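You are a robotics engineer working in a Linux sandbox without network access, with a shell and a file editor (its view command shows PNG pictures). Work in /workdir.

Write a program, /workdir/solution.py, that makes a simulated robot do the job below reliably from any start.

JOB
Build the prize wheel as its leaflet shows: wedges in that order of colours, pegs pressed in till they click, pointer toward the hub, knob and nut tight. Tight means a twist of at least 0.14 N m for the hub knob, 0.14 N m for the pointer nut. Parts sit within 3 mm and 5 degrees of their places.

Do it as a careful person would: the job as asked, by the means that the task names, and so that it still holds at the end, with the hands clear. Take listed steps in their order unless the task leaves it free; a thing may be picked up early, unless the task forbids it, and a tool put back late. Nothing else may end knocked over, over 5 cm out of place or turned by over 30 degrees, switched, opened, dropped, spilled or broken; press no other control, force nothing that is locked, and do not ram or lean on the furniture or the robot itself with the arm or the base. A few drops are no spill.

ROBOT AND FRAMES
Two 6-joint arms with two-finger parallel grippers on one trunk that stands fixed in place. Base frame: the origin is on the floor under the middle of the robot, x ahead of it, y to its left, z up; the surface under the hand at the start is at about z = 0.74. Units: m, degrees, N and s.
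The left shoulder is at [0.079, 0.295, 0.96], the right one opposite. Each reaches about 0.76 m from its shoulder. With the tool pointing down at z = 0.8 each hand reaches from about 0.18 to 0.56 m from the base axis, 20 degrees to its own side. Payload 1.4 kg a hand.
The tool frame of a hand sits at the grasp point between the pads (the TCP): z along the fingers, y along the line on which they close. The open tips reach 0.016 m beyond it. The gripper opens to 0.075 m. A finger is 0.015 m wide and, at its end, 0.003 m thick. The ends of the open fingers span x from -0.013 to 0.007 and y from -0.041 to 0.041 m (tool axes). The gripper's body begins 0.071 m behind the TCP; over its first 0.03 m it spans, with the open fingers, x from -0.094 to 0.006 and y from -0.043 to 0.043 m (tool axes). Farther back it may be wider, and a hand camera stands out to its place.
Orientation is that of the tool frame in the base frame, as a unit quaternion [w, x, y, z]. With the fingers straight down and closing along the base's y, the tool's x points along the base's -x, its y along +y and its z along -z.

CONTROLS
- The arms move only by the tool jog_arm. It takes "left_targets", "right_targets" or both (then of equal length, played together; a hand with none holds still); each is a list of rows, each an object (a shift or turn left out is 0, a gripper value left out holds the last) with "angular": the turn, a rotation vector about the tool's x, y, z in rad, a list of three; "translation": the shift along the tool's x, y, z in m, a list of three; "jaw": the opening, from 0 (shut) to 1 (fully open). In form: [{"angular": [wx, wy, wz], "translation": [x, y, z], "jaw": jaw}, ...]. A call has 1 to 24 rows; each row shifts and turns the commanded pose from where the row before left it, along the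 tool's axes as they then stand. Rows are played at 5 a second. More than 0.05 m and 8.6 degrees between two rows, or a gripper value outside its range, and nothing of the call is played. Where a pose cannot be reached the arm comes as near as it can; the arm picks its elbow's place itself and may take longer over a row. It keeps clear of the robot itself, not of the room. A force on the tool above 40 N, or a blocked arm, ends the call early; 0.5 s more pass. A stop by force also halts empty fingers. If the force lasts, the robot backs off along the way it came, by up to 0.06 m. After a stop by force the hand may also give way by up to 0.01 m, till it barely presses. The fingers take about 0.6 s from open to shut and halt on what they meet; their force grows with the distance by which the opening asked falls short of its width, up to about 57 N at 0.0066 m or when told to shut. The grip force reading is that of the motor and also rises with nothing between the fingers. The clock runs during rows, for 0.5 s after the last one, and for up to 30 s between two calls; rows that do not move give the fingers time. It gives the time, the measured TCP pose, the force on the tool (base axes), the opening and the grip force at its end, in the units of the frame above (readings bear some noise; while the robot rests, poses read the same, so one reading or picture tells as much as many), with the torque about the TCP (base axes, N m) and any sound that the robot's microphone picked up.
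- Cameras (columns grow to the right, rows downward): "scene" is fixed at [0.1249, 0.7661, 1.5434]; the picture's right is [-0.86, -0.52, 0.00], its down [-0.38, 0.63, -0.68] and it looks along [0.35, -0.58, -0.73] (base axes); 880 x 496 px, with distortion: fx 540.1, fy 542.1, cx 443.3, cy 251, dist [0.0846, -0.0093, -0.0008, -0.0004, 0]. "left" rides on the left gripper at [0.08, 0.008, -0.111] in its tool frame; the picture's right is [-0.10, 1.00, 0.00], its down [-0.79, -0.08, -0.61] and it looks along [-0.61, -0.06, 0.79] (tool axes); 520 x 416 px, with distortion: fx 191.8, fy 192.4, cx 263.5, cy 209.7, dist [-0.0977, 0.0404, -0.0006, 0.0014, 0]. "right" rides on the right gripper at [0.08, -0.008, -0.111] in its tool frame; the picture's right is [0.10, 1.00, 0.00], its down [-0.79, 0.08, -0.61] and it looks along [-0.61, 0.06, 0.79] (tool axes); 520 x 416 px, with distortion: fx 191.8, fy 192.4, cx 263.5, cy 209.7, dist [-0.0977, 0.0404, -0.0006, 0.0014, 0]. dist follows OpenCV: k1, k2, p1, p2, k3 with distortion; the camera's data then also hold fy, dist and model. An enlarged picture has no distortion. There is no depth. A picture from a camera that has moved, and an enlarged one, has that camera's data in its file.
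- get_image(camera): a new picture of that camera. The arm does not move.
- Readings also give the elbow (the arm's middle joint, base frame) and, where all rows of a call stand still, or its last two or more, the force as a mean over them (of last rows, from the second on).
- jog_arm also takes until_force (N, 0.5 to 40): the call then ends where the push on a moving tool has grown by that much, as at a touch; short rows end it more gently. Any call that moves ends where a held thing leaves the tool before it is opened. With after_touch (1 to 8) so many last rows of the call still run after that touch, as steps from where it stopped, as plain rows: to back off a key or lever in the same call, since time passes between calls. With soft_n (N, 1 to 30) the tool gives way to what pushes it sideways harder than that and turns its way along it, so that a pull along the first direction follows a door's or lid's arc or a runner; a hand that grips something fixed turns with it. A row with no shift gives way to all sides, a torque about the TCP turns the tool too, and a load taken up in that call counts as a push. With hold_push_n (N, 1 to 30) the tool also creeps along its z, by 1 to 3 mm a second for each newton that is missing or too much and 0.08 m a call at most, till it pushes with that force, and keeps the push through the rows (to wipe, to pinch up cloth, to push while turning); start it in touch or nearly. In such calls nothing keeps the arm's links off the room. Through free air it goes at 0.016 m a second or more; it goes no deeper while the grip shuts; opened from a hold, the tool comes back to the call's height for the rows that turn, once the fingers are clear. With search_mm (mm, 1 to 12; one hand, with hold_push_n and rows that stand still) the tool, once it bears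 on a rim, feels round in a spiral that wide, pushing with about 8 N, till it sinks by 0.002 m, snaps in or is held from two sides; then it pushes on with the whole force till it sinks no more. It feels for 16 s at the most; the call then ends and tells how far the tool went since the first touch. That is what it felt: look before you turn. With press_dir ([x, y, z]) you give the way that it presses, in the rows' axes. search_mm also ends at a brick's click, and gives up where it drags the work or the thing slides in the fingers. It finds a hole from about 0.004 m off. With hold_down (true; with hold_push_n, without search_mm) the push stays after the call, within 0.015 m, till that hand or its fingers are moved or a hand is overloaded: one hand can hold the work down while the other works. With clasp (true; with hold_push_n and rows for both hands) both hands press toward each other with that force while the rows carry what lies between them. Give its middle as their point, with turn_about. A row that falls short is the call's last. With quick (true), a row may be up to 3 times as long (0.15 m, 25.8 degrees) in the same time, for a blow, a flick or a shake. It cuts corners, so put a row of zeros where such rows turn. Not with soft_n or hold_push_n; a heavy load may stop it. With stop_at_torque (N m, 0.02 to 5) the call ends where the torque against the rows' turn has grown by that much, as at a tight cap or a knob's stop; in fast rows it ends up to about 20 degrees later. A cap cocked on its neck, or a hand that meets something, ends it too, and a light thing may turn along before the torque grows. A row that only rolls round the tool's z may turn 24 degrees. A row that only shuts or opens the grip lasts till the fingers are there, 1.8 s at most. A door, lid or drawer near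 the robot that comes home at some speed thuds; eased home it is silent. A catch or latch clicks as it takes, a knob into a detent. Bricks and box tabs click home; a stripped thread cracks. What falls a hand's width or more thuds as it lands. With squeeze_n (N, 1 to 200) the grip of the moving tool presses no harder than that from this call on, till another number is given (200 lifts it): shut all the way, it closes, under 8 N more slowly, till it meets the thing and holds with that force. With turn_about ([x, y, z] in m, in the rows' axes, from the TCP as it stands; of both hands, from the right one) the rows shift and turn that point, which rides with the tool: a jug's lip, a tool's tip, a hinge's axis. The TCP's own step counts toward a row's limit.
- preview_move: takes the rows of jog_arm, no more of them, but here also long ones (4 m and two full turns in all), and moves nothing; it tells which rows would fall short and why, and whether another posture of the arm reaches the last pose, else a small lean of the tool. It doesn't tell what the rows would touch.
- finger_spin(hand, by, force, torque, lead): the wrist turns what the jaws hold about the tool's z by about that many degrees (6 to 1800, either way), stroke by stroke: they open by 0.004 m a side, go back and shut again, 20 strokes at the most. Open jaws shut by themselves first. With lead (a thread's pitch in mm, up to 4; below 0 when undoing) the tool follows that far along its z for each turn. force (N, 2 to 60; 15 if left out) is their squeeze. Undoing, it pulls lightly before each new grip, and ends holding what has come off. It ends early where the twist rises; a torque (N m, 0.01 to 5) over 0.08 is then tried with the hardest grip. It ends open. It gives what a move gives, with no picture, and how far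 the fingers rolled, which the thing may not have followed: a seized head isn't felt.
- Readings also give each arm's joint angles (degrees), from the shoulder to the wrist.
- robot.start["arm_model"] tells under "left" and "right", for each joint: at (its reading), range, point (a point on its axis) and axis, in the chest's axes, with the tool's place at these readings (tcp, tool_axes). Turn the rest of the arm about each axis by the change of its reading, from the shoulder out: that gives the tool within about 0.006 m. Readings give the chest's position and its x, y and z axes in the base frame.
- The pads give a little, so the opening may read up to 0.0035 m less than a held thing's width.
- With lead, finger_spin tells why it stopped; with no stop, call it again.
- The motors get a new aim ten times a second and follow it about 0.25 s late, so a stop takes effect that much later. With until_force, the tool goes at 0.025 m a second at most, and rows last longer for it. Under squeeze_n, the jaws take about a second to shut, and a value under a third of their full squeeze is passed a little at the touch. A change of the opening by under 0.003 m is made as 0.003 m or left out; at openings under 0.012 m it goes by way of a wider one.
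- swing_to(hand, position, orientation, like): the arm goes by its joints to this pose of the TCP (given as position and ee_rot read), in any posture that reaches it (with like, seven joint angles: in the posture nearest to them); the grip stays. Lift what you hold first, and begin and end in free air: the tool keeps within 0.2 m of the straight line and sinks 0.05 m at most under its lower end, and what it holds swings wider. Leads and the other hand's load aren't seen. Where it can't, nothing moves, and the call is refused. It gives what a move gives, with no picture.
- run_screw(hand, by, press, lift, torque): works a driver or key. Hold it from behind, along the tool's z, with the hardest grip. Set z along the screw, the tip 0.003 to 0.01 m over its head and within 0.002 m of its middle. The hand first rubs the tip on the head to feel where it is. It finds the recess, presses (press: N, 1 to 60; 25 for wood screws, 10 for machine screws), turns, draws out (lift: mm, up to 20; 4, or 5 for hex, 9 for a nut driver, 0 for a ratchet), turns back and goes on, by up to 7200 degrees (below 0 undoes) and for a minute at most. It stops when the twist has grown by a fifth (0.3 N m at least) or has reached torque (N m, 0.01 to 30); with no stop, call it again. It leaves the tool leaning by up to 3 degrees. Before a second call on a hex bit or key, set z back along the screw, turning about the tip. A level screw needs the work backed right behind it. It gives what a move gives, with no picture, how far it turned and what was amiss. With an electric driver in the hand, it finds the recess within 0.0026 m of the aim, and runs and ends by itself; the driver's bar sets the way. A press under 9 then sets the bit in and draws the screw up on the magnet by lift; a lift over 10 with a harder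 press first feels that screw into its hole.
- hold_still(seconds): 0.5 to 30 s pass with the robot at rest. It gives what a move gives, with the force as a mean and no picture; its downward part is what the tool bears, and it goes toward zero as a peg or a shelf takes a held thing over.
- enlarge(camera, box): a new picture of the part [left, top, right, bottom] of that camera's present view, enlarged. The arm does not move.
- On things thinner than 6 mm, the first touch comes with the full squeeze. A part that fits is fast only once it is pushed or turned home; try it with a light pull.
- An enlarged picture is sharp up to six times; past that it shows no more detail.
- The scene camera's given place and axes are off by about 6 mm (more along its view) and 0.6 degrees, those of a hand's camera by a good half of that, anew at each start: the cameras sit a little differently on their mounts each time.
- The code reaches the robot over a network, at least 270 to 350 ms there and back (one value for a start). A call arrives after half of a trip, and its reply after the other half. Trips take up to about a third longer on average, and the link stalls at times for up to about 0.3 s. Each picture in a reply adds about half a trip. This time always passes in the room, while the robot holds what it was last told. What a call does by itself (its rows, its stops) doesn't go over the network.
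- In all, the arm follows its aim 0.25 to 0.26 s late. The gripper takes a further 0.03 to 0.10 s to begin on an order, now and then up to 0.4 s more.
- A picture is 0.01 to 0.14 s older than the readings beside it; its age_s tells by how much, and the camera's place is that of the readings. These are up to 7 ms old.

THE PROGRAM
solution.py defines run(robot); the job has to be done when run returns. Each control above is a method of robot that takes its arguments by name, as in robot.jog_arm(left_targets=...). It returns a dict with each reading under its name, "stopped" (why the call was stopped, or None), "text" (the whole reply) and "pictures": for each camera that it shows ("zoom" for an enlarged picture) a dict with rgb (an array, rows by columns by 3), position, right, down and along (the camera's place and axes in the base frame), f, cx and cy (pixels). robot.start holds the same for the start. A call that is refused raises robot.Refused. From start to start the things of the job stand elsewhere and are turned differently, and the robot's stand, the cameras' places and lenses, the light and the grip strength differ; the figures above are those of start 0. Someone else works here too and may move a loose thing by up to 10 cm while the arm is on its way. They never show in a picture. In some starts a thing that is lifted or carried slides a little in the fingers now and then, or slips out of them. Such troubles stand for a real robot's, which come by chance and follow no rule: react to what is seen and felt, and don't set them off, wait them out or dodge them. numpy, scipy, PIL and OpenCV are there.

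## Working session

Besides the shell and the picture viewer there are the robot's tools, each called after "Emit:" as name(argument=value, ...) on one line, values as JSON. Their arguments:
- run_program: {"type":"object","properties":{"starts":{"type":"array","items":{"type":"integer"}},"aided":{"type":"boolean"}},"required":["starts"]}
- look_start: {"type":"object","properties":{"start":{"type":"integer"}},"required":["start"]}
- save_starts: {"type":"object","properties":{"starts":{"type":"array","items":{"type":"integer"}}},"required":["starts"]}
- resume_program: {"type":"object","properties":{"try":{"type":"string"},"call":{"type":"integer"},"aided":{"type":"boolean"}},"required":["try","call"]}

Start 0 reads:
t: 0.0
left_position: [0.3302, 0.2182, 0.9982]
left_ee_rot: [0.002, 0.001, 1.0, 0.003]
left_contact_force: [0.6, 0.3, 0.2]
left_moment: [0.01, 0.03, -0.01]
left_finger_gap: 0.0749
left_grasp_force: 0.1
left_joint angles: [14.9, 11.6, 0.0, 87.6, 80.7, 90.5, 14.7]
left_elbow: [0.1301, 0.2809, 1.2191]
right_position: [0.3217, -0.093, 0.9628]
right_ee_rot: [0.004, -0.003, 1.0, -0.003]
right_contact_force: [0.4, 0.1, 0.4]
right_moment: [0.01, -0.02, -0.02]
right_finger_gap: 0.0749
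right_grasp_force: 0.1
right_joint angles: [34.4, 21.3, 0.0, 83.0, 75.5, 90.5, 34.0]
right_elbow: [0.1561, -0.234, 1.206]
chest position: [0.0001, -0.0001, 0.96]
chest axes: [[1.0, 0.0004, 0.0], [-0.0004, 1.0, 0.0], [0.0, 0.0, 1.0]]
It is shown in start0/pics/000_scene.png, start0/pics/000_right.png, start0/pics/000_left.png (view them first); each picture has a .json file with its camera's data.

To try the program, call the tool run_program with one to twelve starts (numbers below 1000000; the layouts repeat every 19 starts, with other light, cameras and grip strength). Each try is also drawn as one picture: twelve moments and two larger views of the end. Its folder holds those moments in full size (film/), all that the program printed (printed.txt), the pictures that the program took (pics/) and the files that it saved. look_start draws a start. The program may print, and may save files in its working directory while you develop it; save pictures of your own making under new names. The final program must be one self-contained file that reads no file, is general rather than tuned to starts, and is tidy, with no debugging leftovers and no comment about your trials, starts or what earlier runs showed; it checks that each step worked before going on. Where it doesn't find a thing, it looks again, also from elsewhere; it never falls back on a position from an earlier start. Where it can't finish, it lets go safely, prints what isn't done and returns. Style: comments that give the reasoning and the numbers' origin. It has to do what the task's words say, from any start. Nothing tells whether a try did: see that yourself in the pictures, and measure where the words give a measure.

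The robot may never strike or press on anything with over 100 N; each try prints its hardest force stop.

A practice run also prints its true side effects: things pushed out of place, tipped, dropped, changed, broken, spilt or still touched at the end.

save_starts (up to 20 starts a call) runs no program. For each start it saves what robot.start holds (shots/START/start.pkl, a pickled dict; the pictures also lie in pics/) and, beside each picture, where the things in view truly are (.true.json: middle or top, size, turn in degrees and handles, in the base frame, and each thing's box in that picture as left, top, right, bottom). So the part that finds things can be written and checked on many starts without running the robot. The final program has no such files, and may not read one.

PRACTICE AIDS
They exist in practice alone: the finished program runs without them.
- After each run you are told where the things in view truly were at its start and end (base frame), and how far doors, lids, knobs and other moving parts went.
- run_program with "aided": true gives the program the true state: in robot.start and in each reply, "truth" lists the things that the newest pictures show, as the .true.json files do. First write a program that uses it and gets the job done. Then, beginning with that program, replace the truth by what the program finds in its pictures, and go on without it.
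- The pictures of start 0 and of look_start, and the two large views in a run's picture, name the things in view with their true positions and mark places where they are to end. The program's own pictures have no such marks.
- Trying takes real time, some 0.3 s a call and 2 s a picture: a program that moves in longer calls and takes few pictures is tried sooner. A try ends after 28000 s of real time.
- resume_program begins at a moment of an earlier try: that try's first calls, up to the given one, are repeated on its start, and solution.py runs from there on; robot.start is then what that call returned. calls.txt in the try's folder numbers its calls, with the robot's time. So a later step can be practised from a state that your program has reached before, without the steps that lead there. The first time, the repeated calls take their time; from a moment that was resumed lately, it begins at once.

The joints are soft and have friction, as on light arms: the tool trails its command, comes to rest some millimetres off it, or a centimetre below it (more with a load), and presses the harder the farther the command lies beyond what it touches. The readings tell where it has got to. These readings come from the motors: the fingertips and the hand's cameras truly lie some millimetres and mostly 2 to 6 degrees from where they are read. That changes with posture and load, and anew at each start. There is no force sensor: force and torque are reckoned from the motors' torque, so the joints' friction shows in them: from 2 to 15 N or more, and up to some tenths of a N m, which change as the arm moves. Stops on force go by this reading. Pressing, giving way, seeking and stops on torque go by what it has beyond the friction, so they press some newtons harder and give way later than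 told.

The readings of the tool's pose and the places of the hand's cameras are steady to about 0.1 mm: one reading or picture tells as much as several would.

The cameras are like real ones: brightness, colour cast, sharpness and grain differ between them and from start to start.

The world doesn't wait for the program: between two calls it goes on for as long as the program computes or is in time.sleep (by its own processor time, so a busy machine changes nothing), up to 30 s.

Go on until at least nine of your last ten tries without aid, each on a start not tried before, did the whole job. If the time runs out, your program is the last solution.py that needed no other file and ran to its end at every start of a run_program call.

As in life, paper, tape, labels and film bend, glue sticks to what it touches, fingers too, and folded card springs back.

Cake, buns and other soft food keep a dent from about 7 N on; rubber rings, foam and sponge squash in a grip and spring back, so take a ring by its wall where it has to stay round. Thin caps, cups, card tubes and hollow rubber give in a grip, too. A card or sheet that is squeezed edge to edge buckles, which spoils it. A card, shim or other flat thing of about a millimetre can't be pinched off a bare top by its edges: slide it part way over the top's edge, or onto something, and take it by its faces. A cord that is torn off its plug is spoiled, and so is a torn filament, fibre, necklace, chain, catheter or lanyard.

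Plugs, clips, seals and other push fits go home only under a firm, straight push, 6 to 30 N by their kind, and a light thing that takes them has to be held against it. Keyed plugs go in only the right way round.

```bash
cd /workdir; ls -laR . | head -60; cat start0/pics/*.json; nproc; free -g; python3 -c "import cv2, scipy, numpy; print(cv2.__version__, scipy.__version__, numpy.__version__)"
```

```text
.:
total 16
drwxr-xr-x  4 agent agent 4096 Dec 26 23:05 .
drwxr-xr-x 22 root  root  4096 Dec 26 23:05 ..
drwxr-xr-x  2 agent agent 4096 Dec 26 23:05 pics
drwxr-xr-x  3 agent agent 4096 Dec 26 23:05 start0

./pics:
total 8
drwxr-xr-x 2 agent agent 4096 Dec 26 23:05 .
drwxr-xr-x 4 agent agent 4096 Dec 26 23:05 ..

./start0:
total 12
drwxr-xr-x 3 agent agent 4096 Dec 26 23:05 .
drwxr-xr-x 4 agent agent 4096 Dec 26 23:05 ..
drwxr-xr-x 2 agent agent 4096 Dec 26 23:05 pics

./start0/pics:
total 1416
drwxr-xr-x 2 agent agent   4096 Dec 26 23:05 .
drwxr-xr-x 3 agent agent   4096 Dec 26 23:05 ..
-rw-r--r-- 1 agent agent    277 Jan  1  1970 000_left.json
-rw-r--r-- 1 agent agent 367330 Jan  1  1970 000_left.png
-rw-r--r-- 1 agent agent    277 Jan  1  1970 000_right.json
-rw-r--r-- 1 agent agent 336010 Jan  1  1970 000_right.png
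-rw-r--r-- 1 agent agent    279 Jan  1  1970 000_scene.json
-rw-r--r-- 1 agent agent 718324 Jan  1  1970 000_scene.png
{"position": [0.2494, 0.2255, 1.1085], "right": [0.0983, 0.9951, 0.0074], "down": [0.7845, -0.082, 0.6147], "along": [0.6123, -0.0546, -0.7887], "f": 191.8, "cx": 263.5, "cy": 209.7, "fy": 192.4, "dist": [-0.0977, 0.0404, -0.0006, 0.0014, 0], "model": "radial", "age_s": 0.033}{"position": [0.2411, -0.1006, 1.0732], "right": [-0.106, 0.9944, -0.0069], "down": [0.7813, 0.0876, 0.618], "along": [0.6152, 0.0601, -0.7862], "f": 191.8, "cx": 263.5, "cy": 209.7, "fy": 192.4, "dist": [-0.0977, 0.0404, -0.0006, 0.0014, 0], "model": "radial", "age_s": 0.052}{"position": [0.1249, 0.7661, 1.5434], "right": [-0.8566, -0.5159, 0.0], "down": [-0.3787, 0.6288, -0.6791], "along": [0.3504, -0.5817, -0.7341], "f": 540.1, "cx": 443.3, "cy": 251.0, "fy": 542.1, "dist": [0.0846, -0.0093, -0.0008, -0.0004, 0], "model": "radial", "age_s": 0.049}2
               total        used        free      shared  buff/cache   available
Mem:               3           0           3           0           0           3
Swap:              0           0           0
4.12.0 1.16.1 2.3.5
```

View /workdir/start0/pics/000_scene.png

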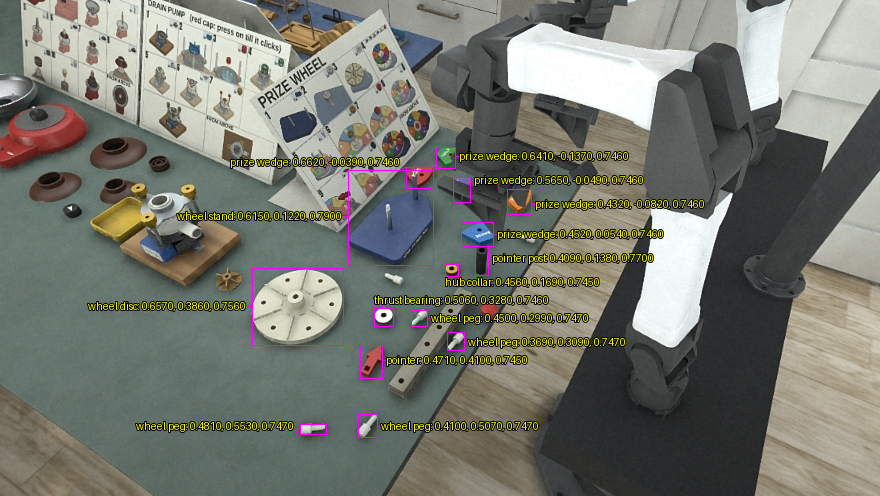

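View /workdir/start0/pics/000_right.png

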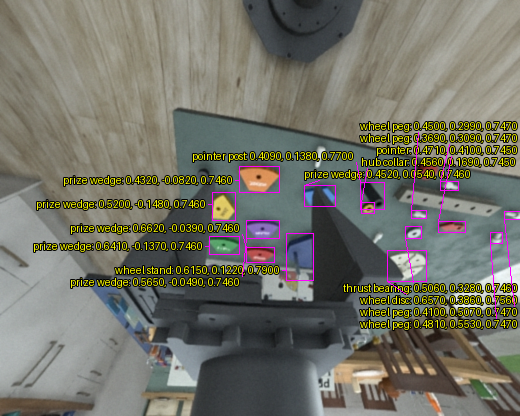

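View /workdir/start0/pics/000_left.png

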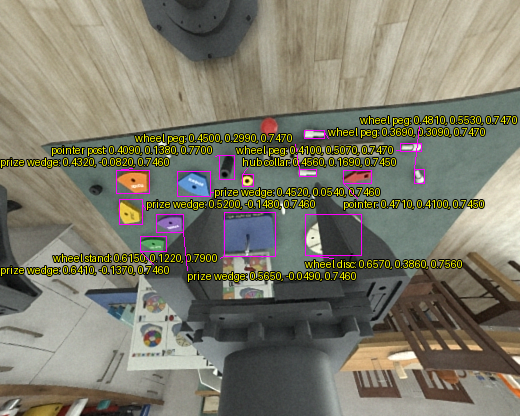

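Emit:
save_starts(starts=[0,1,2,3,4,5,6,7,8,9,10,11,12,13,14,15,16,17,18])

```text
shots/0: start.pkl, pics/000_scene.true.json, pics/000_right.true.json, pics/000_left.true.json
shots/1: start.pkl, pics/000_scene.true.json, pics/000_right.true.json, pics/000_left.true.json
shots/2: start.pkl, pics/000_scene.true.json, pics/000_right.true.json, pics/000_left.true.json
shots/3: start.pkl, pics/000_scene.true.json, pics/000_right.true.json, pics/000_left.true.json
shots/4: start.pkl, pics/000_scene.true.json, pics/000_right.true.json, pics/000_left.true.json
shots/5: start.pkl, pics/000_scene.true.json, pics/000_right.true.json, pics/000_left.true.json
shots/6: start.pkl, pics/000_scene.true.json, pics/000_right.true.json, pics/000_left.true.json
shots/7: start.pkl, pics/000_scene.true.json, pics/000_right.true.json, pics/000_left.true.json
shots/8: start.pkl, pics/000_scene.true.json, pics/000_right.true.json, pics/000_left.true.json
shots/9: start.pkl, pics/000_scene.true.json, pics/000_right.true.json, pics/000_left.true.json
shots/10: start.pkl, pics/000_scene.true.json, pics/000_right.true.json, pics/000_left.true.json
shots/11: start.pkl, pics/000_scene.true.json, pics/000_right.true.json, pics/000_left.true.json
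shots/12: start.pkl, pics/000_scene.true.json, pics/000_right.true.json, pics/000_left.true.json
shots/13: start.pkl, pics/000_scene.true.json, pics/000_right.true.json, pics/000_left.true.json
shots/14: start.pkl, pics/000_scene.true.json, pics/000_right.true.json, pics/000_left.true.json
shots/15: start.pkl, pics/000_scene.true.json, pics/000_right.true.json, pics/000_left.true.json
shots/16: start.pkl, pics/000_scene.true.json, pics/000_right.true.json, pics/000_left.true.json
shots/17: start.pkl, pics/000_scene.true.json, pics/000_right.true.json, pics/000_left.true.json
shots/18: start.pkl, pics/000_scene.true.json, pics/000_right.true.json, pics/000_left.true.json
```

Emit:
look_start(start=1)

```text
t: 0.0
left_position: [0.2712, 0.0448, 0.964]
left_ee_rot: [0.007, 0.003, 1.0, -0.002]
left_contact_force: [0.1, -0.3, 0.3]
left_moment: [0.0, 0.02, 0.02]
left_finger_gap: 0.075
left_grasp_force: 0.0
left_joint angles: [45.2, 19.0, 0.0, 85.8, 74.5, 90.4, 45.0]
left_elbow: [0.135, 0.2251, 1.2101]
right_position: [0.3106, -0.2429, 0.9627]
right_ee_rot: [0.002, -0.002, 1.0, 0.004]
right_contact_force: [-0.2, -1.1, 0.2]
right_moment: [-0.01, 0.01, -0.01]
right_finger_gap: 0.075
right_grasp_force: 0.1
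right_joint angles: [10.7, 5.9, 0.0, 102.2, 71.5, 89.5, 10.5]
right_elbow: [0.1061, -0.2909, 1.223]
chest position: [0.0001, 0.0001, 0.9602]
chest axes: [[1.0, 0.0, 0.0], [0.0, 1.0, 0.0], [0.0, 0.0, 1.0]]
pictures: runs/002_start1/pics/000_scene.png, runs/002_start1/pics/000_right.png, runs/002_start1/pics/000_left.png
```

```bash
cd /workdir; ls -R shots/0 runs; cat shots/0/pics/000_scene.true.json; echo; python3 -c "
import pickle
d=pickle.load(open('shots/0/start.pkl','rb'))
for k,v in d.items():
    if k=='pictures':
        for c,p in v.items(): print(c,{a:(b if a!='rgb' else b.shape) for a,b in p.items()})
    else: print(k,repr(v))
"
```

```text
runs:
002_start1

runs/002_start1:
pics

runs/002_start1/pics:
000_left.json
000_left.png
000_right.json
000_right.png
000_scene.json
000_scene.png

shots/0:
pics
start.pkl

shots/0/pics:
000_left.json
000_left.png
000_left.true.json
000_right.json
000_right.png
000_right.true.json
000_scene.json
000_scene.png
000_scene.true.json
{"time_s": 0.0, "things": [{"name": "wheel stand", "centre": [0.615, 0.122, 0.79], "size": [0.192, 0.124, 0.1], "yaw": -89.0, "tilt": 0, "foot_top_z": [0.74, 0.84], "box": [348, 170, 433, 265]}, {"name": "thrust bearing", "centre": [0.506, 0.328, 0.746], "size": [0.032, 0.032, 0.012], "yaw": -123.0, "tilt": 0, "foot_top_z": [0.74, 0.752], "box": [374, 308, 393, 326]}, {"name": "wheel disc", "centre": [0.657, 0.386, 0.756], "size": [0.16, 0.16, 0.032], "yaw": -152.0, "tilt": 0, "foot_top_z": [0.74, 0.772], "box": [252, 268, 343, 345]}, {"name": "prize wedge", "centre": [0.662, -0.039, 0.746], "size": [0.05, 0.077, 0.012], "yaw": -179.0, "tilt": 0, "foot_top_z": [0.74, 0.752], "box": [406, 167, 433, 188]}, {"name": "prize wedge", "centre": [0.52, -0.148, 0.746], "size": [0.05, 0.077, 0.012], "yaw":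 -115.0, "tilt": 0, "foot_top_z": [0.74, 0.752]}, {"name": "prize wedge", "centre": [0.452, 0.054, 0.746], "size": [0.05, 0.077, 0.012], "yaw": -35.0, "tilt": 0, "foot_top_z": [0.74, 0.752], "box": [461, 222, 493, 246]}, {"name": "prize wedge", "centre": [0.432, -0.082, 0.746], "size": [0.05, 0.077, 0.012], "yaw": -177.0, "tilt": 0, "foot_top_z": [0.74, 0.752], "box": [507, 189, 531, 214]}, {"name": "prize wedge", "centre": [0.641, -0.137, 0.746], "size": [0.05, 0.077, 0.012], "yaw": 179.0, "tilt": 0, "foot_top_z": [0.74, 0.752], "box": [436, 147, 455, 168]}, {"name": "prize wedge", "centre": [0.565, -0.049, 0.746], "size": [0.05, 0.077, 0.012], "yaw": -171.0, "tilt": 0, "foot_top_z": [0.74, 0.752], "box": [453, 177, 470, 202]}, {"name": "hub collar", "centre": [0.456, 0.169, 0.745], "size": [0.024, 0.024, 0.01], "yaw": -123.0, "tilt": 0, "foot_top_z": [0.74, 0.75], "box": [445, 264, 458, 276]}, {"name": "pointer post", "centre": [0.409, 0.138, 0.77], "size": [0.021, 0.021, 0.06], "yaw": 172.0, "tilt": 0, "foot_top_z": [0.74, 0.8], "box": [475, 246, 488, 275]}, {"name": "pointer", "centre": [0.471, 0.41, 0.745], "size": [0.06, 0.028, 0.01], "yaw": 97.0, "tilt": 0, "foot_top_z": [0.74, 0.75], "box": [360, 345, 382, 378]}, {"name": "wheel peg", "centre": [0.369, 0.309, 0.747], "size": [0.014, 0.014, 0.037], "yaw": 176.0, "tilt": 91, "foot_top_z": [0.739, 0.755], "box": [447, 332, 464, 350]}, {"name": "wheel peg", "centre": [0.45, 0.299, 0.747], "size": [0.014, 0.014, 0.037], "yaw": 175.0, "tilt": 91, "foot_top_z": [0.739, 0.755], "box": [411, 310, 427, 326]}, {"name": "wheel peg", "centre": [0.41, 0.507, 0.747], "size": [0.014, 0.014, 0.037], "yaw": 173.0, "tilt": 91, "foot_top_z": [0.739, 0.755], "box": [358, 414, 377, 437]}, {"name": "wheel peg", "centre": [0.481, 0.553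, 0.747], "size": [0.014, 0.014, 0.037], "yaw": 124.0, "tilt": 91, "foot_top_z": [0.739, 0.755], "box": [300, 424, 326, 434]}]}
stopped None
text 't: 0.0\nleft_position: [0.3302, 0.2182, 0.9982]\nleft_ee_rot: [0.002, 0.001, 1.0, 0.003]\nleft_contact_force: [0.6, 0.3, 0.2]\nleft_moment: [0.01, 0.03, -0.01]\nleft_finger_gap: 0.0749\nleft_grasp_force: 0.1\nleft_joint angles: [14.9, 11.6, 0.0, 87.6, 80.7, 90.5, 14.7]\nleft_elbow: [0.1301, 0.2809, 1.2191]\nright_position: [0.3217, -0.093, 0.9628]\nright_ee_rot: [0.004, -0.003, 1.0, -0.003]\nright_contact_force: [0.4, 0.1, 0.4]\nright_moment: [0.01, -0.02, -0.02]\nright_finger_gap: 0.0749\nright_grasp_force: 0.1\nright_joint angles: [34.4, 21.3, 0.0, 83.0, 75.5, 90.5, 34.0]\nright_elbow: [0.1561, -0.234, 1.206]\nchest position: [0.0001, -0.0001, 0.96]\nchest axes: [[1.0, 0.0004, 0.0], [-0.0004, 1.0, 0.0], [0.0, 0.0, 1.0]]'
t 0.0
left_position [0.3302, 0.2182, 0.9982]
left_ee_rot [0.002, 0.001, 1.0, 0.003]
left_contact_force [0.6, 0.3, 0.2]
left_moment [0.01, 0.03, -0.01]
left_finger_gap 0.0749
left_grasp_force 0.1
left_joint angles [14.9, 11.6, 0.0, 87.6, 80.7, 90.5, 14.7]
left_elbow [0.1301, 0.2809, 1.2191]
right_position [0.3217, -0.093, 0.9628]
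right_ee_rot [0.004, -0.003, 1.0, -0.003]
right_contact_force [0.4, 0.1, 0.4]
right_moment [0.01, -0.02, -0.02]
right_finger_gap 0.0749
right_grasp_force 0.1
right_joint angles [34.4, 21.3, 0.0, 83.0, 75.5, 90.5, 34.0]
right_elbow [0.1561, -0.234, 1.206]
chest position [0.0001, -0.0001, 0.96]
chest axes [[1.0, 0.0004, 0.0], [-0.0004, 1.0, 0.0], [0.0, 0.0, 1.0]]
scene {'position': array([0.1249, 0.7661, 1.5434]), 'right': array([-0.8566, -0.5159,  0.    ]), 'down': array([-0.3787,  0.6288, -0.6791]), 'along': array([ 0.3504, -0.5817, -0.7341]), 'f': 540.1, 'cx': 443.3, 'cy': 251.0, 'fy': 542.1, 'dist': array([ 0.0846, -0.0093, -0.0008, -0.0004,  0.    ]), 'model': 'radial', 'age_s': 0.049, 'rgb': (496, 880, 3)}
right {'position': array([ 0.2411, -0.1006,  1.0732]), 'right': array([-0.106 ,  0.9944, -0.0069]), 'down': array([0.7813, 0.0876, 0.618 ]), 'along': array([ 0.6152,  0.0601, -0.7862]), 'f': 191.8, 'cx': 263.5, 'cy': 209.7, 'fy': 192.4, 'dist': array([-0.0977,  0.0404, -0.0006,  0.0014,  0.    ]), 'model': 'radial', 'age_s': 0.052, 'rgb': (416, 520, 3)}
left {'position': array([0.2494, 0.2255, 1.1085]), 'right': array([0.0983, 0.9951, 0.0074]), 'down': array([ 0.7845, -0.082 ,  0.6147]), 'along': array([ 0.6123, -0.0546, -0.7887]), 'f': 191.8, 'cx': 263.5, 'cy': 209.7, 'fy': 192.4, 'dist': array([-0.0977,  0.0404, -0.0006,  0.0014,  0.    ]), 'model': 'radial', 'age_s': 0.033, 'rgb': (416, 520, 3)}
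arm_model {'left': {'at': [14.86, 11.58, 0.0, 87.65, 80.66, 90.46, 14.74], 'range': [[-148.0, 173.0], [-88.0, 118.0], [0.0, 0.0], [2.0, 175.0], [-88.0, 88.0], [2.0, 178.0], [-118.0, 118.0]], 'point': [[0.06, 0.3, -0.0409], [0.0793, 0.2948, 0.0], [0.0793, 0.2948, 0.0], [0.1306, 0.2813, 0.2586], [0.3736, 0.2168, 0.2786], [0.4119, 0.2066, 0.2046], [0.3739, 0.217, 0.1693]], 'axis': [[0.0, 0.0, -1.0], [0.2564, 0.9666, 0.0], [0.0, 0.0, 0.0], [0.2564, 0.9666, 0.0], [0.2564, 0.9666, 0.0], [0.9666, -0.2564, 0.0019], [-0.0039, -0.0072, 1.0]], 'slides': [False, False, False, False, False, False, False], 'tcp': [0.3304, 0.2181, 0.0381], 'tool_axes': [[-1.0, 0.0021, -0.0039], [0.0021, 1.0, 0.0072], [0.0039, 0.0072, -1.0]]}, 'right': {'at': [34.38, 21.35, 0.0, 82.96, 75.49, 90.54, 33.97], 'range': [[-148.0, 173.0], [-88.0, 118.0], [0.0, 0.0], [2.0, 175.0], [-88.0, 88.0], [2.0, 178.0], [-118.0, 118.0]], 'point': [[0.06, -0.3, -0.0409], [0.0765, -0.2887, 0.0], [0.0765, -0.2887, 0.0], [0.1558, -0.2344, 0.2459], [0.364, -0.092, 0.2435], [0.3968, -0.0695, 0.1696], [0.3645, -0.092, 0.1342]], 'axis': [[0.0, 0.0, 1.0], [-0.5647, 0.8253, 0.0], [0.0, 0.0, 0.0], [-0.5647, 0.8253, 0.0], [-0.5647, 0.8253, 0.0], [-0.8253, -0.5647, -0.0036], [0.0083, -0.0057, -1.0]], 'slides': [False, False, False, False, False, False, False], 'tcp': [0.3216, -0.0931, 0.0028], 'tool_axes': [[-0.9999, -0.0072, -0.0082], [-0.0072, 1.0, -0.0058], [0.0083, -0.0057, -1.0]]}}
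```

View /workdir/runs/002_start1/pics/000_scene.png

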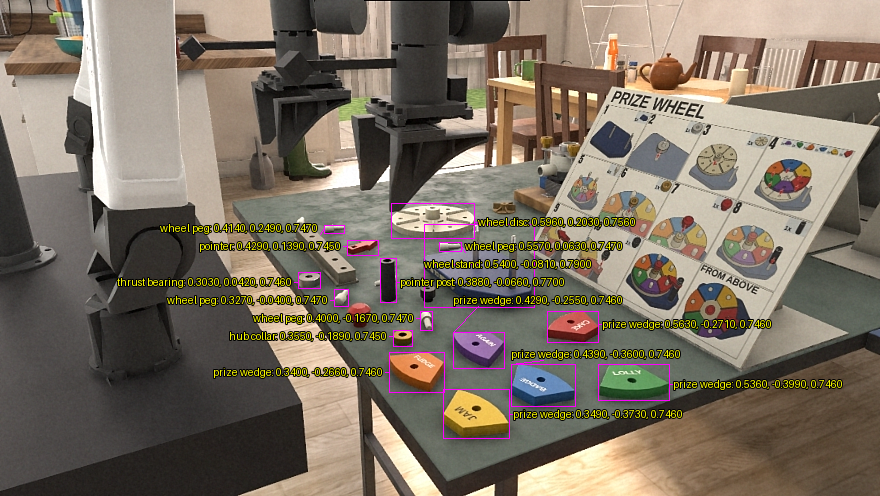

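```bash
cd /workdir; mkdir -p dev; cat > dev/m.py <<'E'
import cv2,numpy as np,sys
def montage(files,cols,out,scale=1):
    ims=[cv2.imread(f) if isinstance(f,str) else f for f in files]
    ims=[cv2.resize(i,None,fx=scale,fy=scale,interpolation=cv2.INTER_AREA if scale<1 else cv2.INTER_CUBIC) for i in ims]
    h=max(i.shape[0] for i in ims);w=max(i.shape[1] for i in ims)
    rows=(len(ims)+cols-1)//cols
    M=np.zeros((rows*h,cols*w,3),np.uint8)
    for k,i in enumerate(ims):
        M[k//cols*h:k//cols*h+i.shape[0],k%cols*w:k%cols*w+i.shape[1]]=i
    cv2.imwrite(out,M)
if __name__=='__main__':
    montage(sys.argv[4:],int(sys.argv[2]),sys.argv[1],float(sys.argv[3]))
E
python3 dev/m.py dev/a.png 2 1 shots/{0,1,2,3,4,5}/pics/000_scene.png; python3 dev/m.py dev/b.png 3 0.7 shots/{6,7,8,9,10,11,12,13,14,15,16,17}/pics/000_scene.png
```

```text
(no output)
```

View /workdir/dev/a.png

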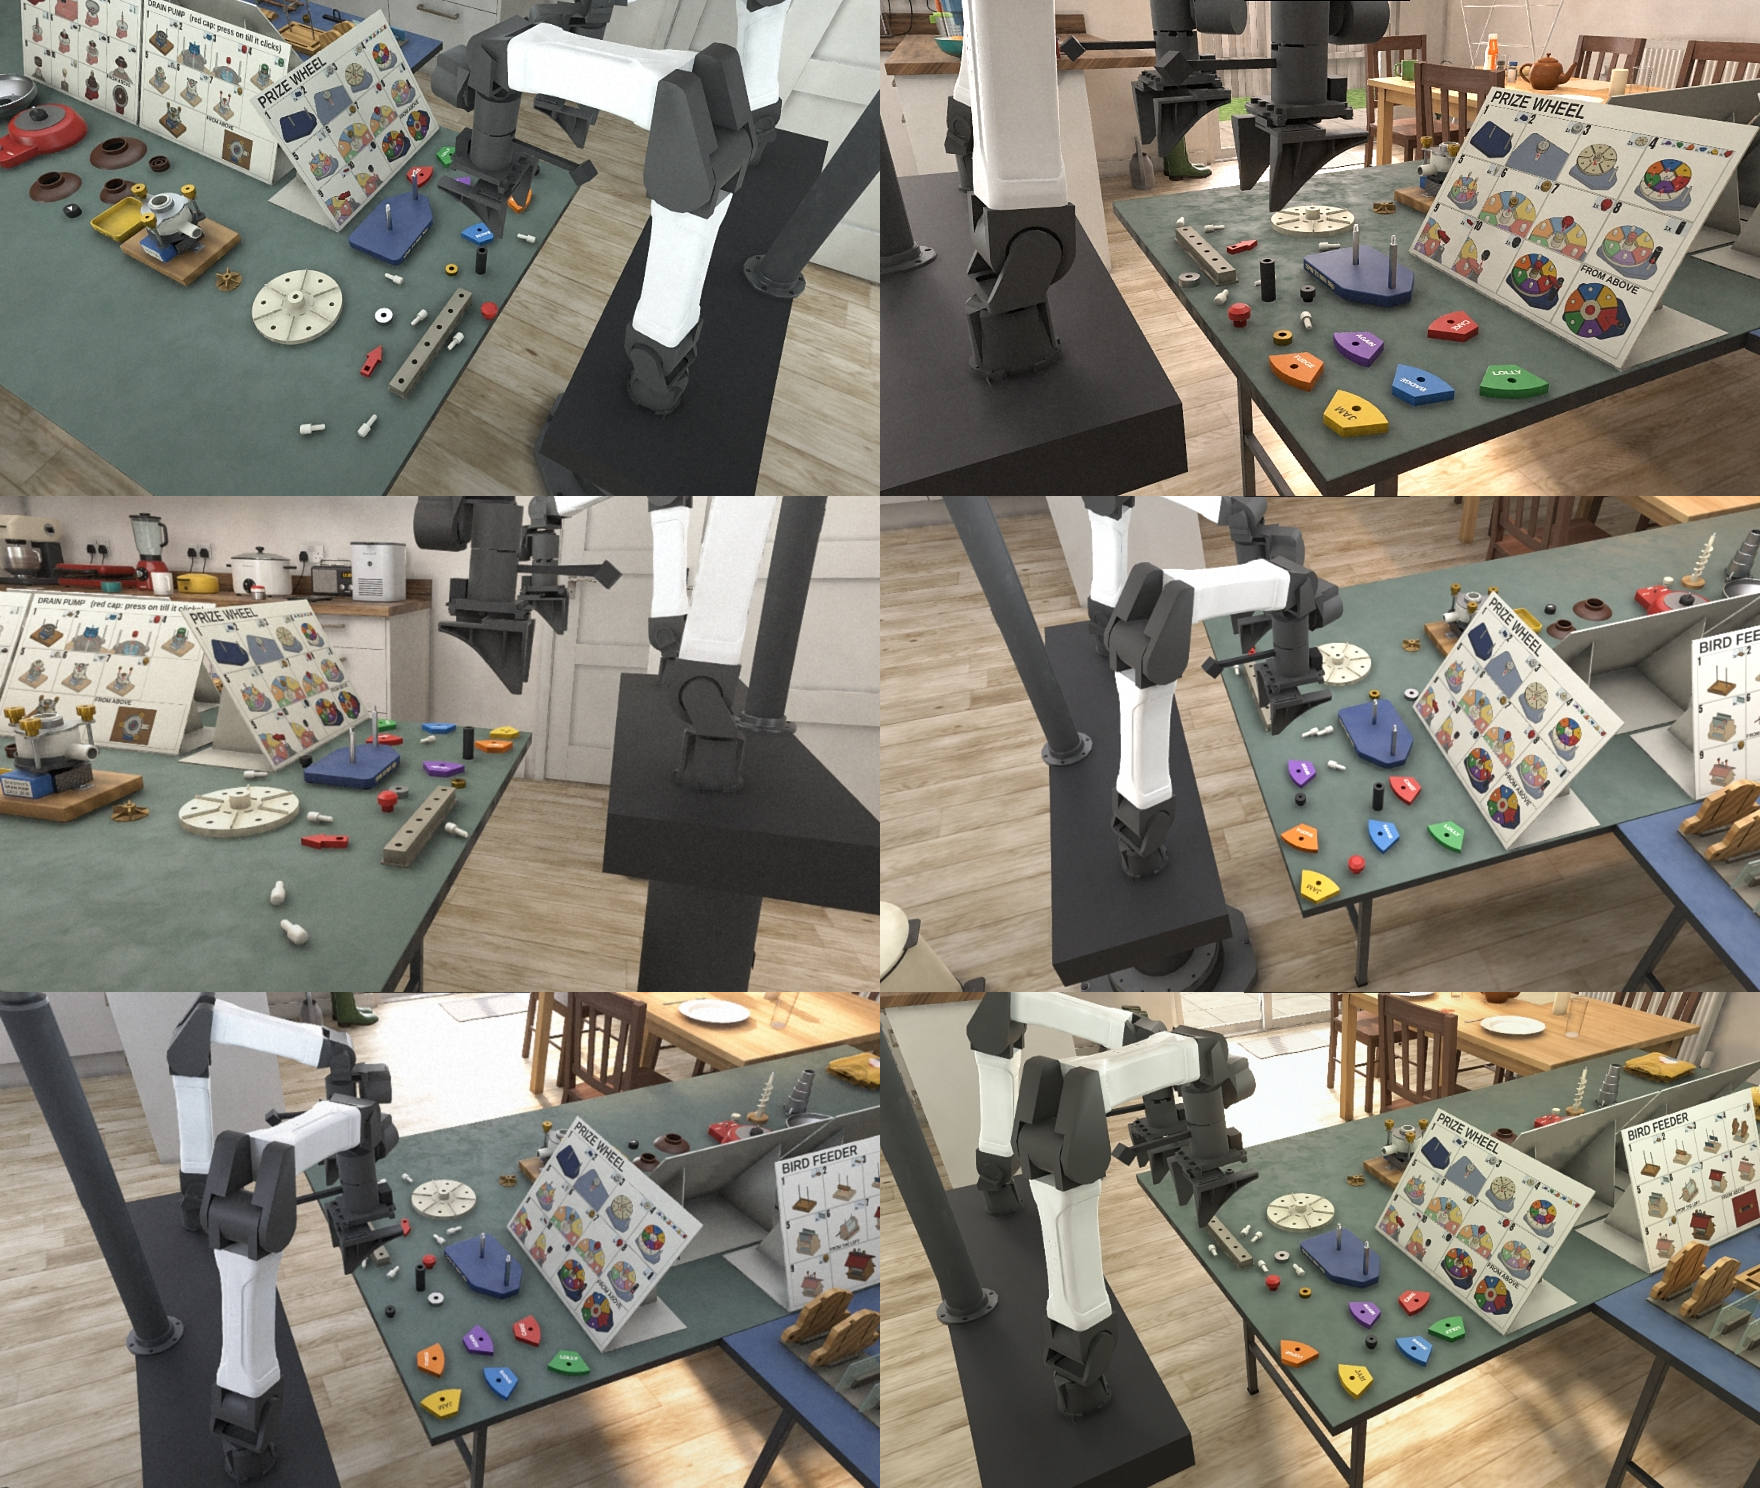

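View /workdir/dev/b.png

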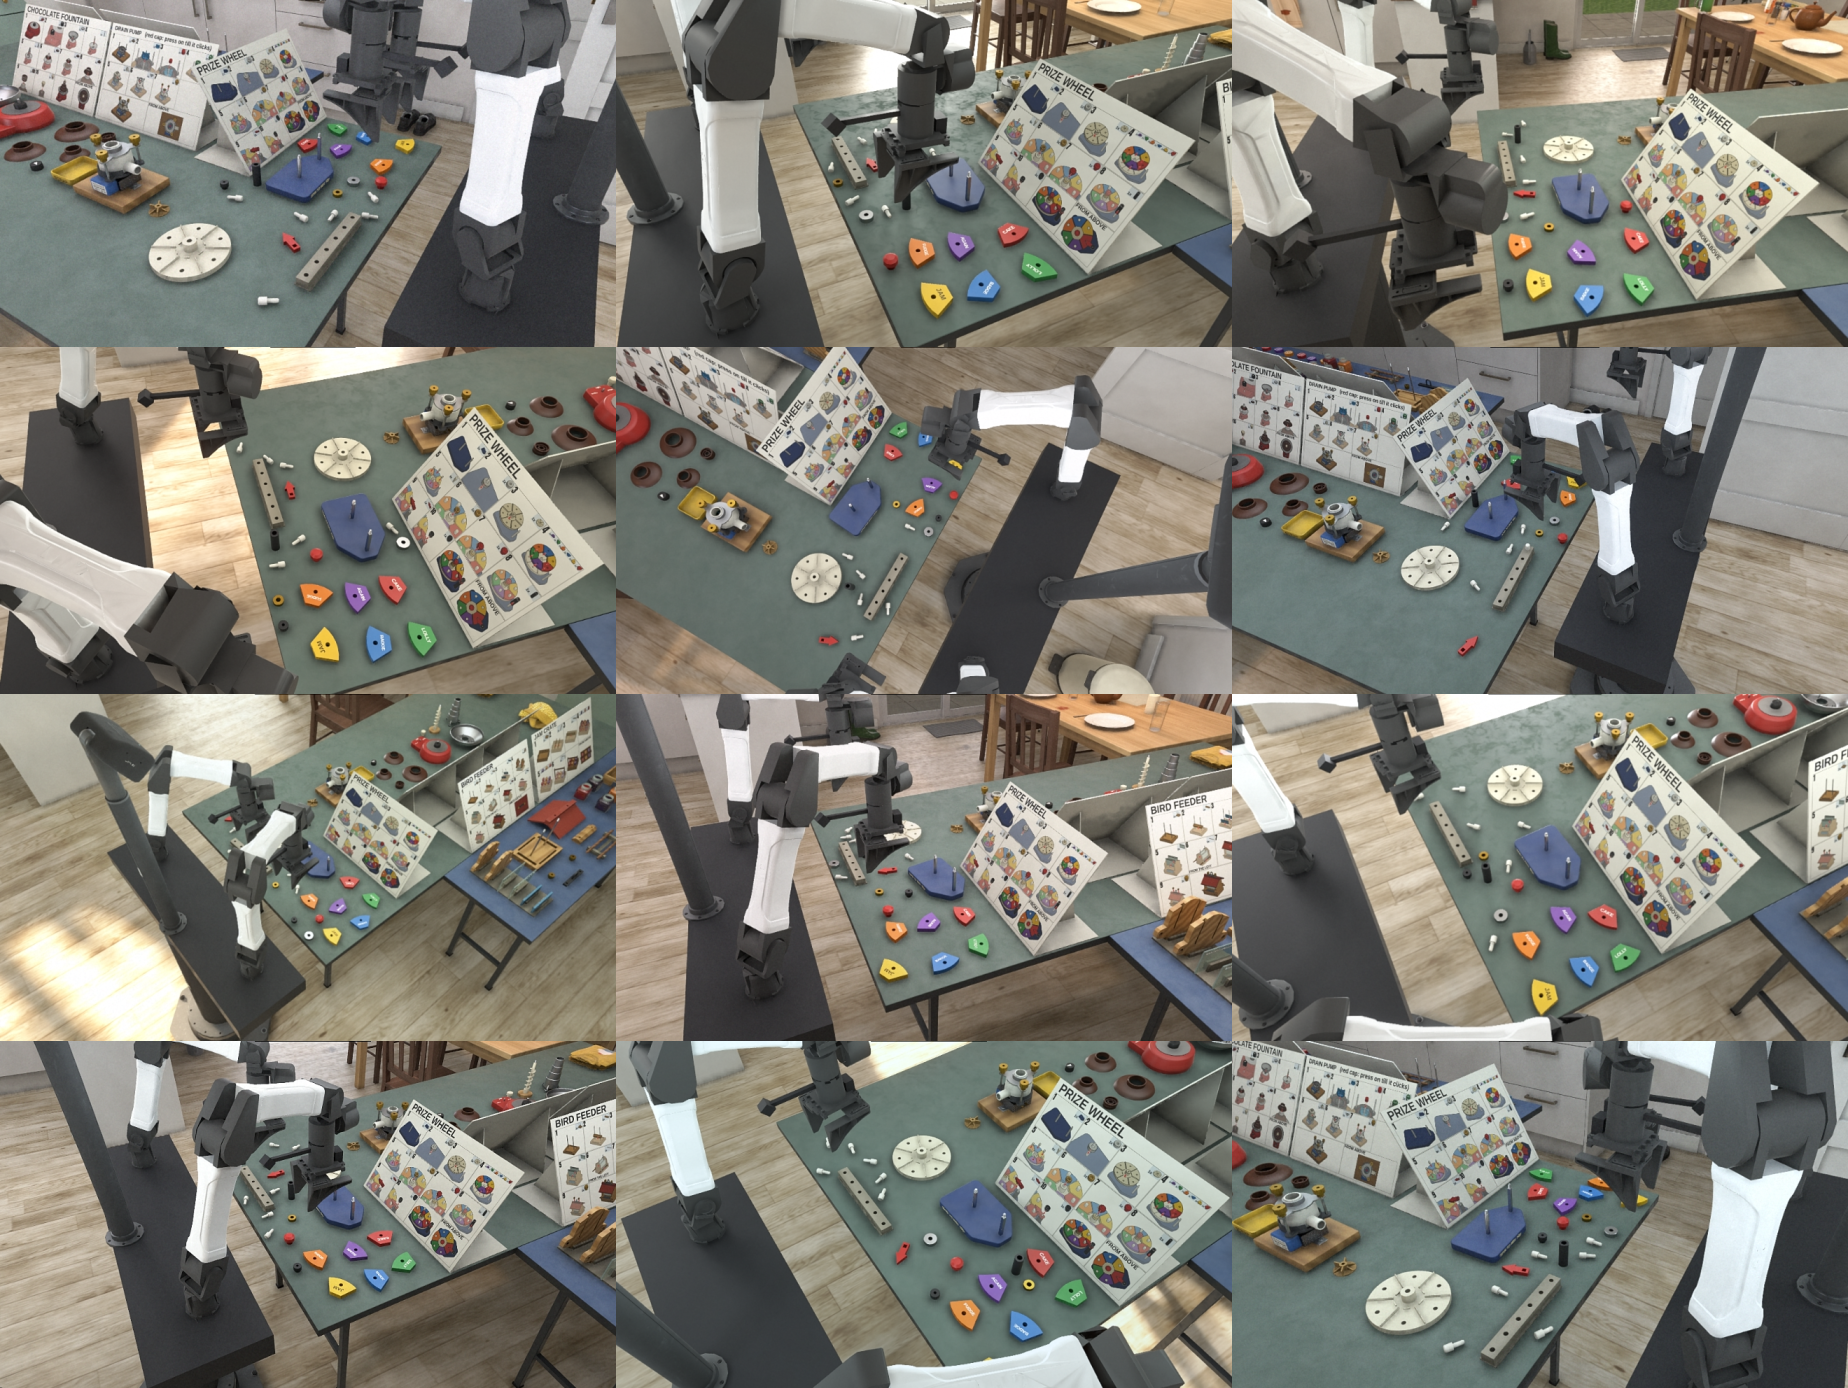

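```bash
cd /workdir; cat > solution.py <<'E'
import numpy as np, cv2
def run(robot):
    boxes=[[570,80,720,180],[700,95,860,210],[540,160,700,270],[660,195,830,290],[520,205,690,320],[620,240,790,375],[410,210,550,315],[270,200,450,350],[370,300,530,445],[380,195,490,245]]
    for b in boxes:
        r=robot.enlarge(camera='scene',box=b)
        z=r['pictures']['zoom']
        print(b,z['rgb'].shape,{k:v for k,v in z.items() if k!='rgb'})
    print(r.keys()); print(r['text'])
    print(robot.start.get('truth'))
    print([a for a in dir(robot)])
E
```

```text
(no output)
```

Emit:
run_program(starts=[1], aided=true)

```text
start 1: the program ran to its end; ended at 5 s after 10 calls; force stops 0; side effects: none; picture: runs/003_start1/film.png
truly, at the start (base frame, m): wheel stand middle [0.54, -0.081, 0.79], turned -90.0 degrees; thrust bearing middle [0.303, 0.042, 0.746], turned 5.0 degrees; wheel disc middle [0.596, 0.203, 0.756], turned 154.0 degrees; prize wedge middle [0.563, -0.271, 0.746], turned 106.0 degrees; prize wedge middle [0.349, -0.373, 0.746], turned 12.0 degrees; prize wedge middle [0.439, -0.36, 0.746], turned 18.0 degrees; prize wedge middle [0.34, -0.266, 0.746], turned -167.0 degrees; prize wedge middle [0.536, -0.399, 0.746], turned -113.0 degrees; prize wedge middle [0.429, -0.255, 0.746], turned -175.0 degrees; hub collar middle [0.355, -0.189, 0.745], turned 147.0 degrees; pointer post middle [0.388, -0.066, 0.77], turned 37.0 degrees; pointer middle [0.429, 0.139, 0.745], turned -164.0 degrees; wheel peg middle [0.327, -0.04, 0.747], turned 144.0 degrees; wheel peg middle [0.557, 0.063, 0.747], turned 164.0 degrees; wheel peg middle [0.414, 0.249, 0.747], turned 85.0 degrees; wheel peg middle [0.4, -0.167, 0.747],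 turned 159.0 degrees
truly, at the end (base frame, m): wheel stand middle [0.54, -0.081, 0.79], turned -90.0 degrees; thrust bearing middle [0.303, 0.042, 0.746], turned 5.0 degrees; wheel disc middle [0.596, 0.203, 0.756], turned 154.0 degrees; prize wedge middle [0.563, -0.271, 0.746], turned 106.0 degrees; prize wedge middle [0.349, -0.373, 0.746], turned 12.0 degrees; prize wedge middle [0.439, -0.36, 0.746], turned 18.0 degrees; prize wedge middle [0.34, -0.266, 0.746], turned -167.0 degrees; prize wedge middle [0.536, -0.399, 0.746], turned -113.0 degrees; prize wedge middle [0.429, -0.255, 0.746], turned -175.0 degrees; hub collar middle [0.355, -0.189, 0.745], turned 147.0 degrees; pointer post middle [0.388, -0.066, 0.77], turned 37.0 degrees; pointer middle [0.429, 0.139, 0.745], turned -164.0 degrees; wheel peg middle [0.327, -0.04, 0.747], turned 144.0 degrees; wheel peg middle [0.557, 0.063, 0.747], turned 164.0 degrees; wheel peg middle [0.414, 0.249, 0.747], turned 85.0 degrees; wheel peg middle [0.4, -0.167, 0.747], turned 159.0 degrees
012], 'yaw': 5.0, 'tilt': 0, 'foot_top_z': [0.74, 0.752]}, {'name': 'wheel disc', 'centre': [0.596, 0.203, 0.756], 'size': [0.16, 0.16, 0.032], 'yaw': 154.0, 'tilt': 0, 'foot_top_z': [0.74, 0.772]}, {'name': 'prize wedge', 'centre': [0.563, -0.271, 0.746], 'size': [0.05, 0.077, 0.012], 'yaw': 106.0, 'tilt': 0, 'foot_top_z': [0.74, 0.752]}, {'name': 'prize wedge', 'centre': [0.349, -0.373, 0.746], 'size': [0.05, 0.077, 0.012], 'yaw': 12.0, 'tilt': 0, 'foot_top_z': [0.74, 0.752]}, {'name': 'prize wedge', 'centre': [0.439, -0.36, 0.746], 'size': [0.05, 0.077, 0.012], 'yaw': 18.0, 'tilt': 0, 'foot_top_z': [0.74, 0.752]}, {'name': 'prize wedge', 'centre': [0.34, -0.266, 0.746], 'size': [0.05, 0.077, 0.012], 'yaw': -167.0, 'tilt':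 0, 'foot_top_z': [0.74, 0.752]}, {'name': 'prize wedge', 'centre': [0.536, -0.399, 0.746], 'size': [0.05, 0.077, 0.012], 'yaw': -113.0, 'tilt': 0, 'foot_top_z': [0.74, 0.752]}, {'name': 'prize wedge', 'centre': [0.429, -0.255, 0.746], 'size': [0.05, 0.077, 0.012], 'yaw': -175.0, 'tilt': 0, 'foot_top_z': [0.74, 0.752]}, {'name': 'hub collar', 'centre': [0.355, -0.189, 0.745], 'size': [0.024, 0.024, 0.01], 'yaw': 147.0, 'tilt': 0, 'foot_top_z': [0.74, 0.75]}, {'name': 'pointer post', 'centre': [0.388, -0.066, 0.77], 'size': [0.021, 0.021, 0.06], 'yaw': 37.0, 'tilt': 0, 'foot_top_z': [0.74, 0.8]}, {'name': 'pointer', 'centre': [0.429, 0.139, 0.745], 'size': [0.06, 0.028, 0.01], 'yaw': -164.0, 'tilt': 0, 'foot_top_z': [0.74, 0.75]}, {'name': 'wheel peg', 'centre': [0.327, -0.04, 0.747], 'size': [0.014, 0.014, 0.037], 'yaw': 144.0, 'tilt': 91, 'foot_top_z': [0.739, 0.755]}, {'name': 'wheel peg', 'centre': [0.557, 0.063, 0.747], 'size': [0.014, 0.014, 0.037], 'yaw': 164.0, 'tilt': 90, 'foot_top_z': [0.74, 0.754]}, {'name': 'wheel peg', 'centre': [0.414, 0.249, 0.747], 'size': [0.014, 0.014, 0.037], 'yaw': 85.0, 'tilt': 91, 'foot_top_z': [0.739, 0.755]}, {'name': 'wheel peg', 'centre': [0.4, -0.167, 0.747], 'size': [0.014, 0.014, 0.037], 'yaw': 159.0, 'tilt': 91, 'foot_top_z': [0.739, 0.755]}]
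['Refused', '__class__', '__delattr__', '__dict__', '__dir__', '__doc__', '__eq__', '__firstlineno__', '__format__', '__ge__', '__getattr__', '__getattribute__', '__getstate__', '__gt__', '__hash__', '__init__', '__init_subclass__', '__le__', '__lt__', '__module__', '__ne__', '__new__', '__reduce__', '__reduce_ex__', '__repr__', '__setattr__', '__sizeof__', '__static_attributes__', '__str__', '__subclasshook__', '__weakref__', '_answer', '_n', 'start']
```

```bash
cd /workdir; ls runs/003_start1 runs/003_start1/pics; head -c 2500 runs/003_start1/printed.txt; cat runs/003_start1/calls.txt; python3 dev/m.py dev/a.png 2 1 runs/003_start1/pics/00[1-6]_zoom.png;  python3 dev/m.py dev/b.png 2 1 runs/003_start1/pics/00[7-9]_zoom.png runs/003_start1/pics/010_zoom.png
```

```text
runs/003_start1:
calls.txt
film
film.png
pics
printed.txt
solution.py

runs/003_start1/pics:
000_left.json
000_left.png
000_right.json
000_right.png
000_scene.json
000_scene.png
001_zoom.json
001_zoom.png
002_zoom.json
002_zoom.png
003_zoom.json
003_zoom.png
004_zoom.json
004_zoom.png
005_zoom.json
005_zoom.png
006_zoom.json
006_zoom.png
007_zoom.json
007_zoom.png
008_zoom.json
008_zoom.png
009_zoom.json
009_zoom.png
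010_zoom.json
010_zoom.png
[570, 80, 720, 180] (497, 880, 3) {'position': array([ 0.0626, -0.8693,  1.1472]), 'right': array([ 0.8853, -0.465 ,  0.    ]), 'down': array([-0.1683, -0.3204, -0.9322]), 'along': array([ 0.4335,  0.8253, -0.3619]), 'f': 3264.1, 'cx': -557.4, 'cy': 845.8, 'age_s': 0.1}
[700, 95, 860, 210] (497, 880, 3) {'position': array([ 0.0626, -0.8693,  1.1472]), 'right': array([ 0.8853, -0.465 ,  0.    ]), 'down': array([-0.1683, -0.3204, -0.9322]), 'along': array([ 0.4335,  0.8253, -0.3619]), 'f': 2861.0, 'cx': -1002.0, 'cy': 670.5, 'age_s': 0.105}
[540, 160, 700, 270] (497, 880, 3) {'position': array([ 0.0626, -0.8693,  1.1472]), 'right': array([ 0.8853, -0.465 ,  0.    ]), 'down': array([-0.1683, -0.3204, -0.9322]), 'along': array([ 0.4335,  0.8253, -0.3619]), 'f': 2966.5, 'cx': -356.7, 'cy': 411.3, 'age_s': 0.09}
[660, 195, 830, 290] (497, 880, 3) {'position': array([ 0.0626, -0.8693,  1.1472]), 'right': array([ 0.8853, -0.465 ,  0.    ]), 'down': array([-0.1683, -0.3204, -0.9322]), 'along': array([ 0.4335,  0.8253, -0.3619]), 'f': 3453.8, 'cx': -1127.5, 'cy': 292.8, 'age_s': 0.095}
[520, 205, 690, 320] (497, 880, 3) {'position': array([ 0.0626, -0.8693,  1.1472]), 'right': array([ 0.8853, -0.465 ,  0.    ]), 'down': array([-0.1683, -0.3204, -0.9322]), 'along': array([ 0.4335,  0.8253, -0.3619]), 'f': 2833.2, 'cx': -257.0, 'cy': 198.9, 'age_s': 0.063}
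[620, 240, 790, 375] (497, 880, 3) {'position': array([ 0.0626, -0.8693,  1.1472]), 'right': array([ 0.8853, -0.465 ,  0.    ]), 'down': array([-0.1683, -0.3204, -0.9322]), 'along': array([ 0.4335,  0.8253, -0.3619]), 'f': 2428.8, 'cx': -519.3, 'cy': 40.2, 'age_s': 0.058}
[410, 210, 550, 315] (497, 880, 3) {'position': array([ 0.0626, -0.8693,  1.1472]), 'right': array([ 0.8853, -0.465 ,  0.    ]), 'down': array([-0.1683, -0.3204, -0.9322]), 'along': array([ 0.4335,  0.8253, -0.3619]), 'f': 3101.1, 'cx': 265.7, 'cy': 194.1, 'age_s': 0.109}
[270, 200, 450, 350] (497, 880, 3) {'position': array([ 0.0626, -0.8693,  1.1472]), 'right': array([ 0.8853, -0.465 ,  0.    ]), 'down': array([-0.1683, -0.3204, -0.9322]), 'along': array([ 0.4335,  0.8253, -0.3619]), 'f': 2171.5, 'cx': 715.7, 'cy': 169.0, 'age_s': 0.048}
[370, 300, 530, 445] (497, 880, 3) {'position': array([ 0.0626, -0.8693,  1.1472]), 'right': array([ 0.8853, -0.465 ,  0.    ]), 'down': array([-0.1683, -0.3204, -0.9322]), 'along': array([ 0.4335,  0.8253, -0.3619]), 'f': 2261.3, 'cx': 416.7, 'cy': -169.4, 'age_s': 0.099}
[380, 195, 490, 245] (497, 880, 3) {'pos1 0.2 s enlarge
2 0.6 s enlarge
3 1.1 s enlarge
4 1.6 s enlarge
5 2.1 s enlarge
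6 2.5 s enlarge
7 3.0 s enlarge
8 3.4 s enlarge
9 3.9 s enlarge
10 4.4 s enlarge
```

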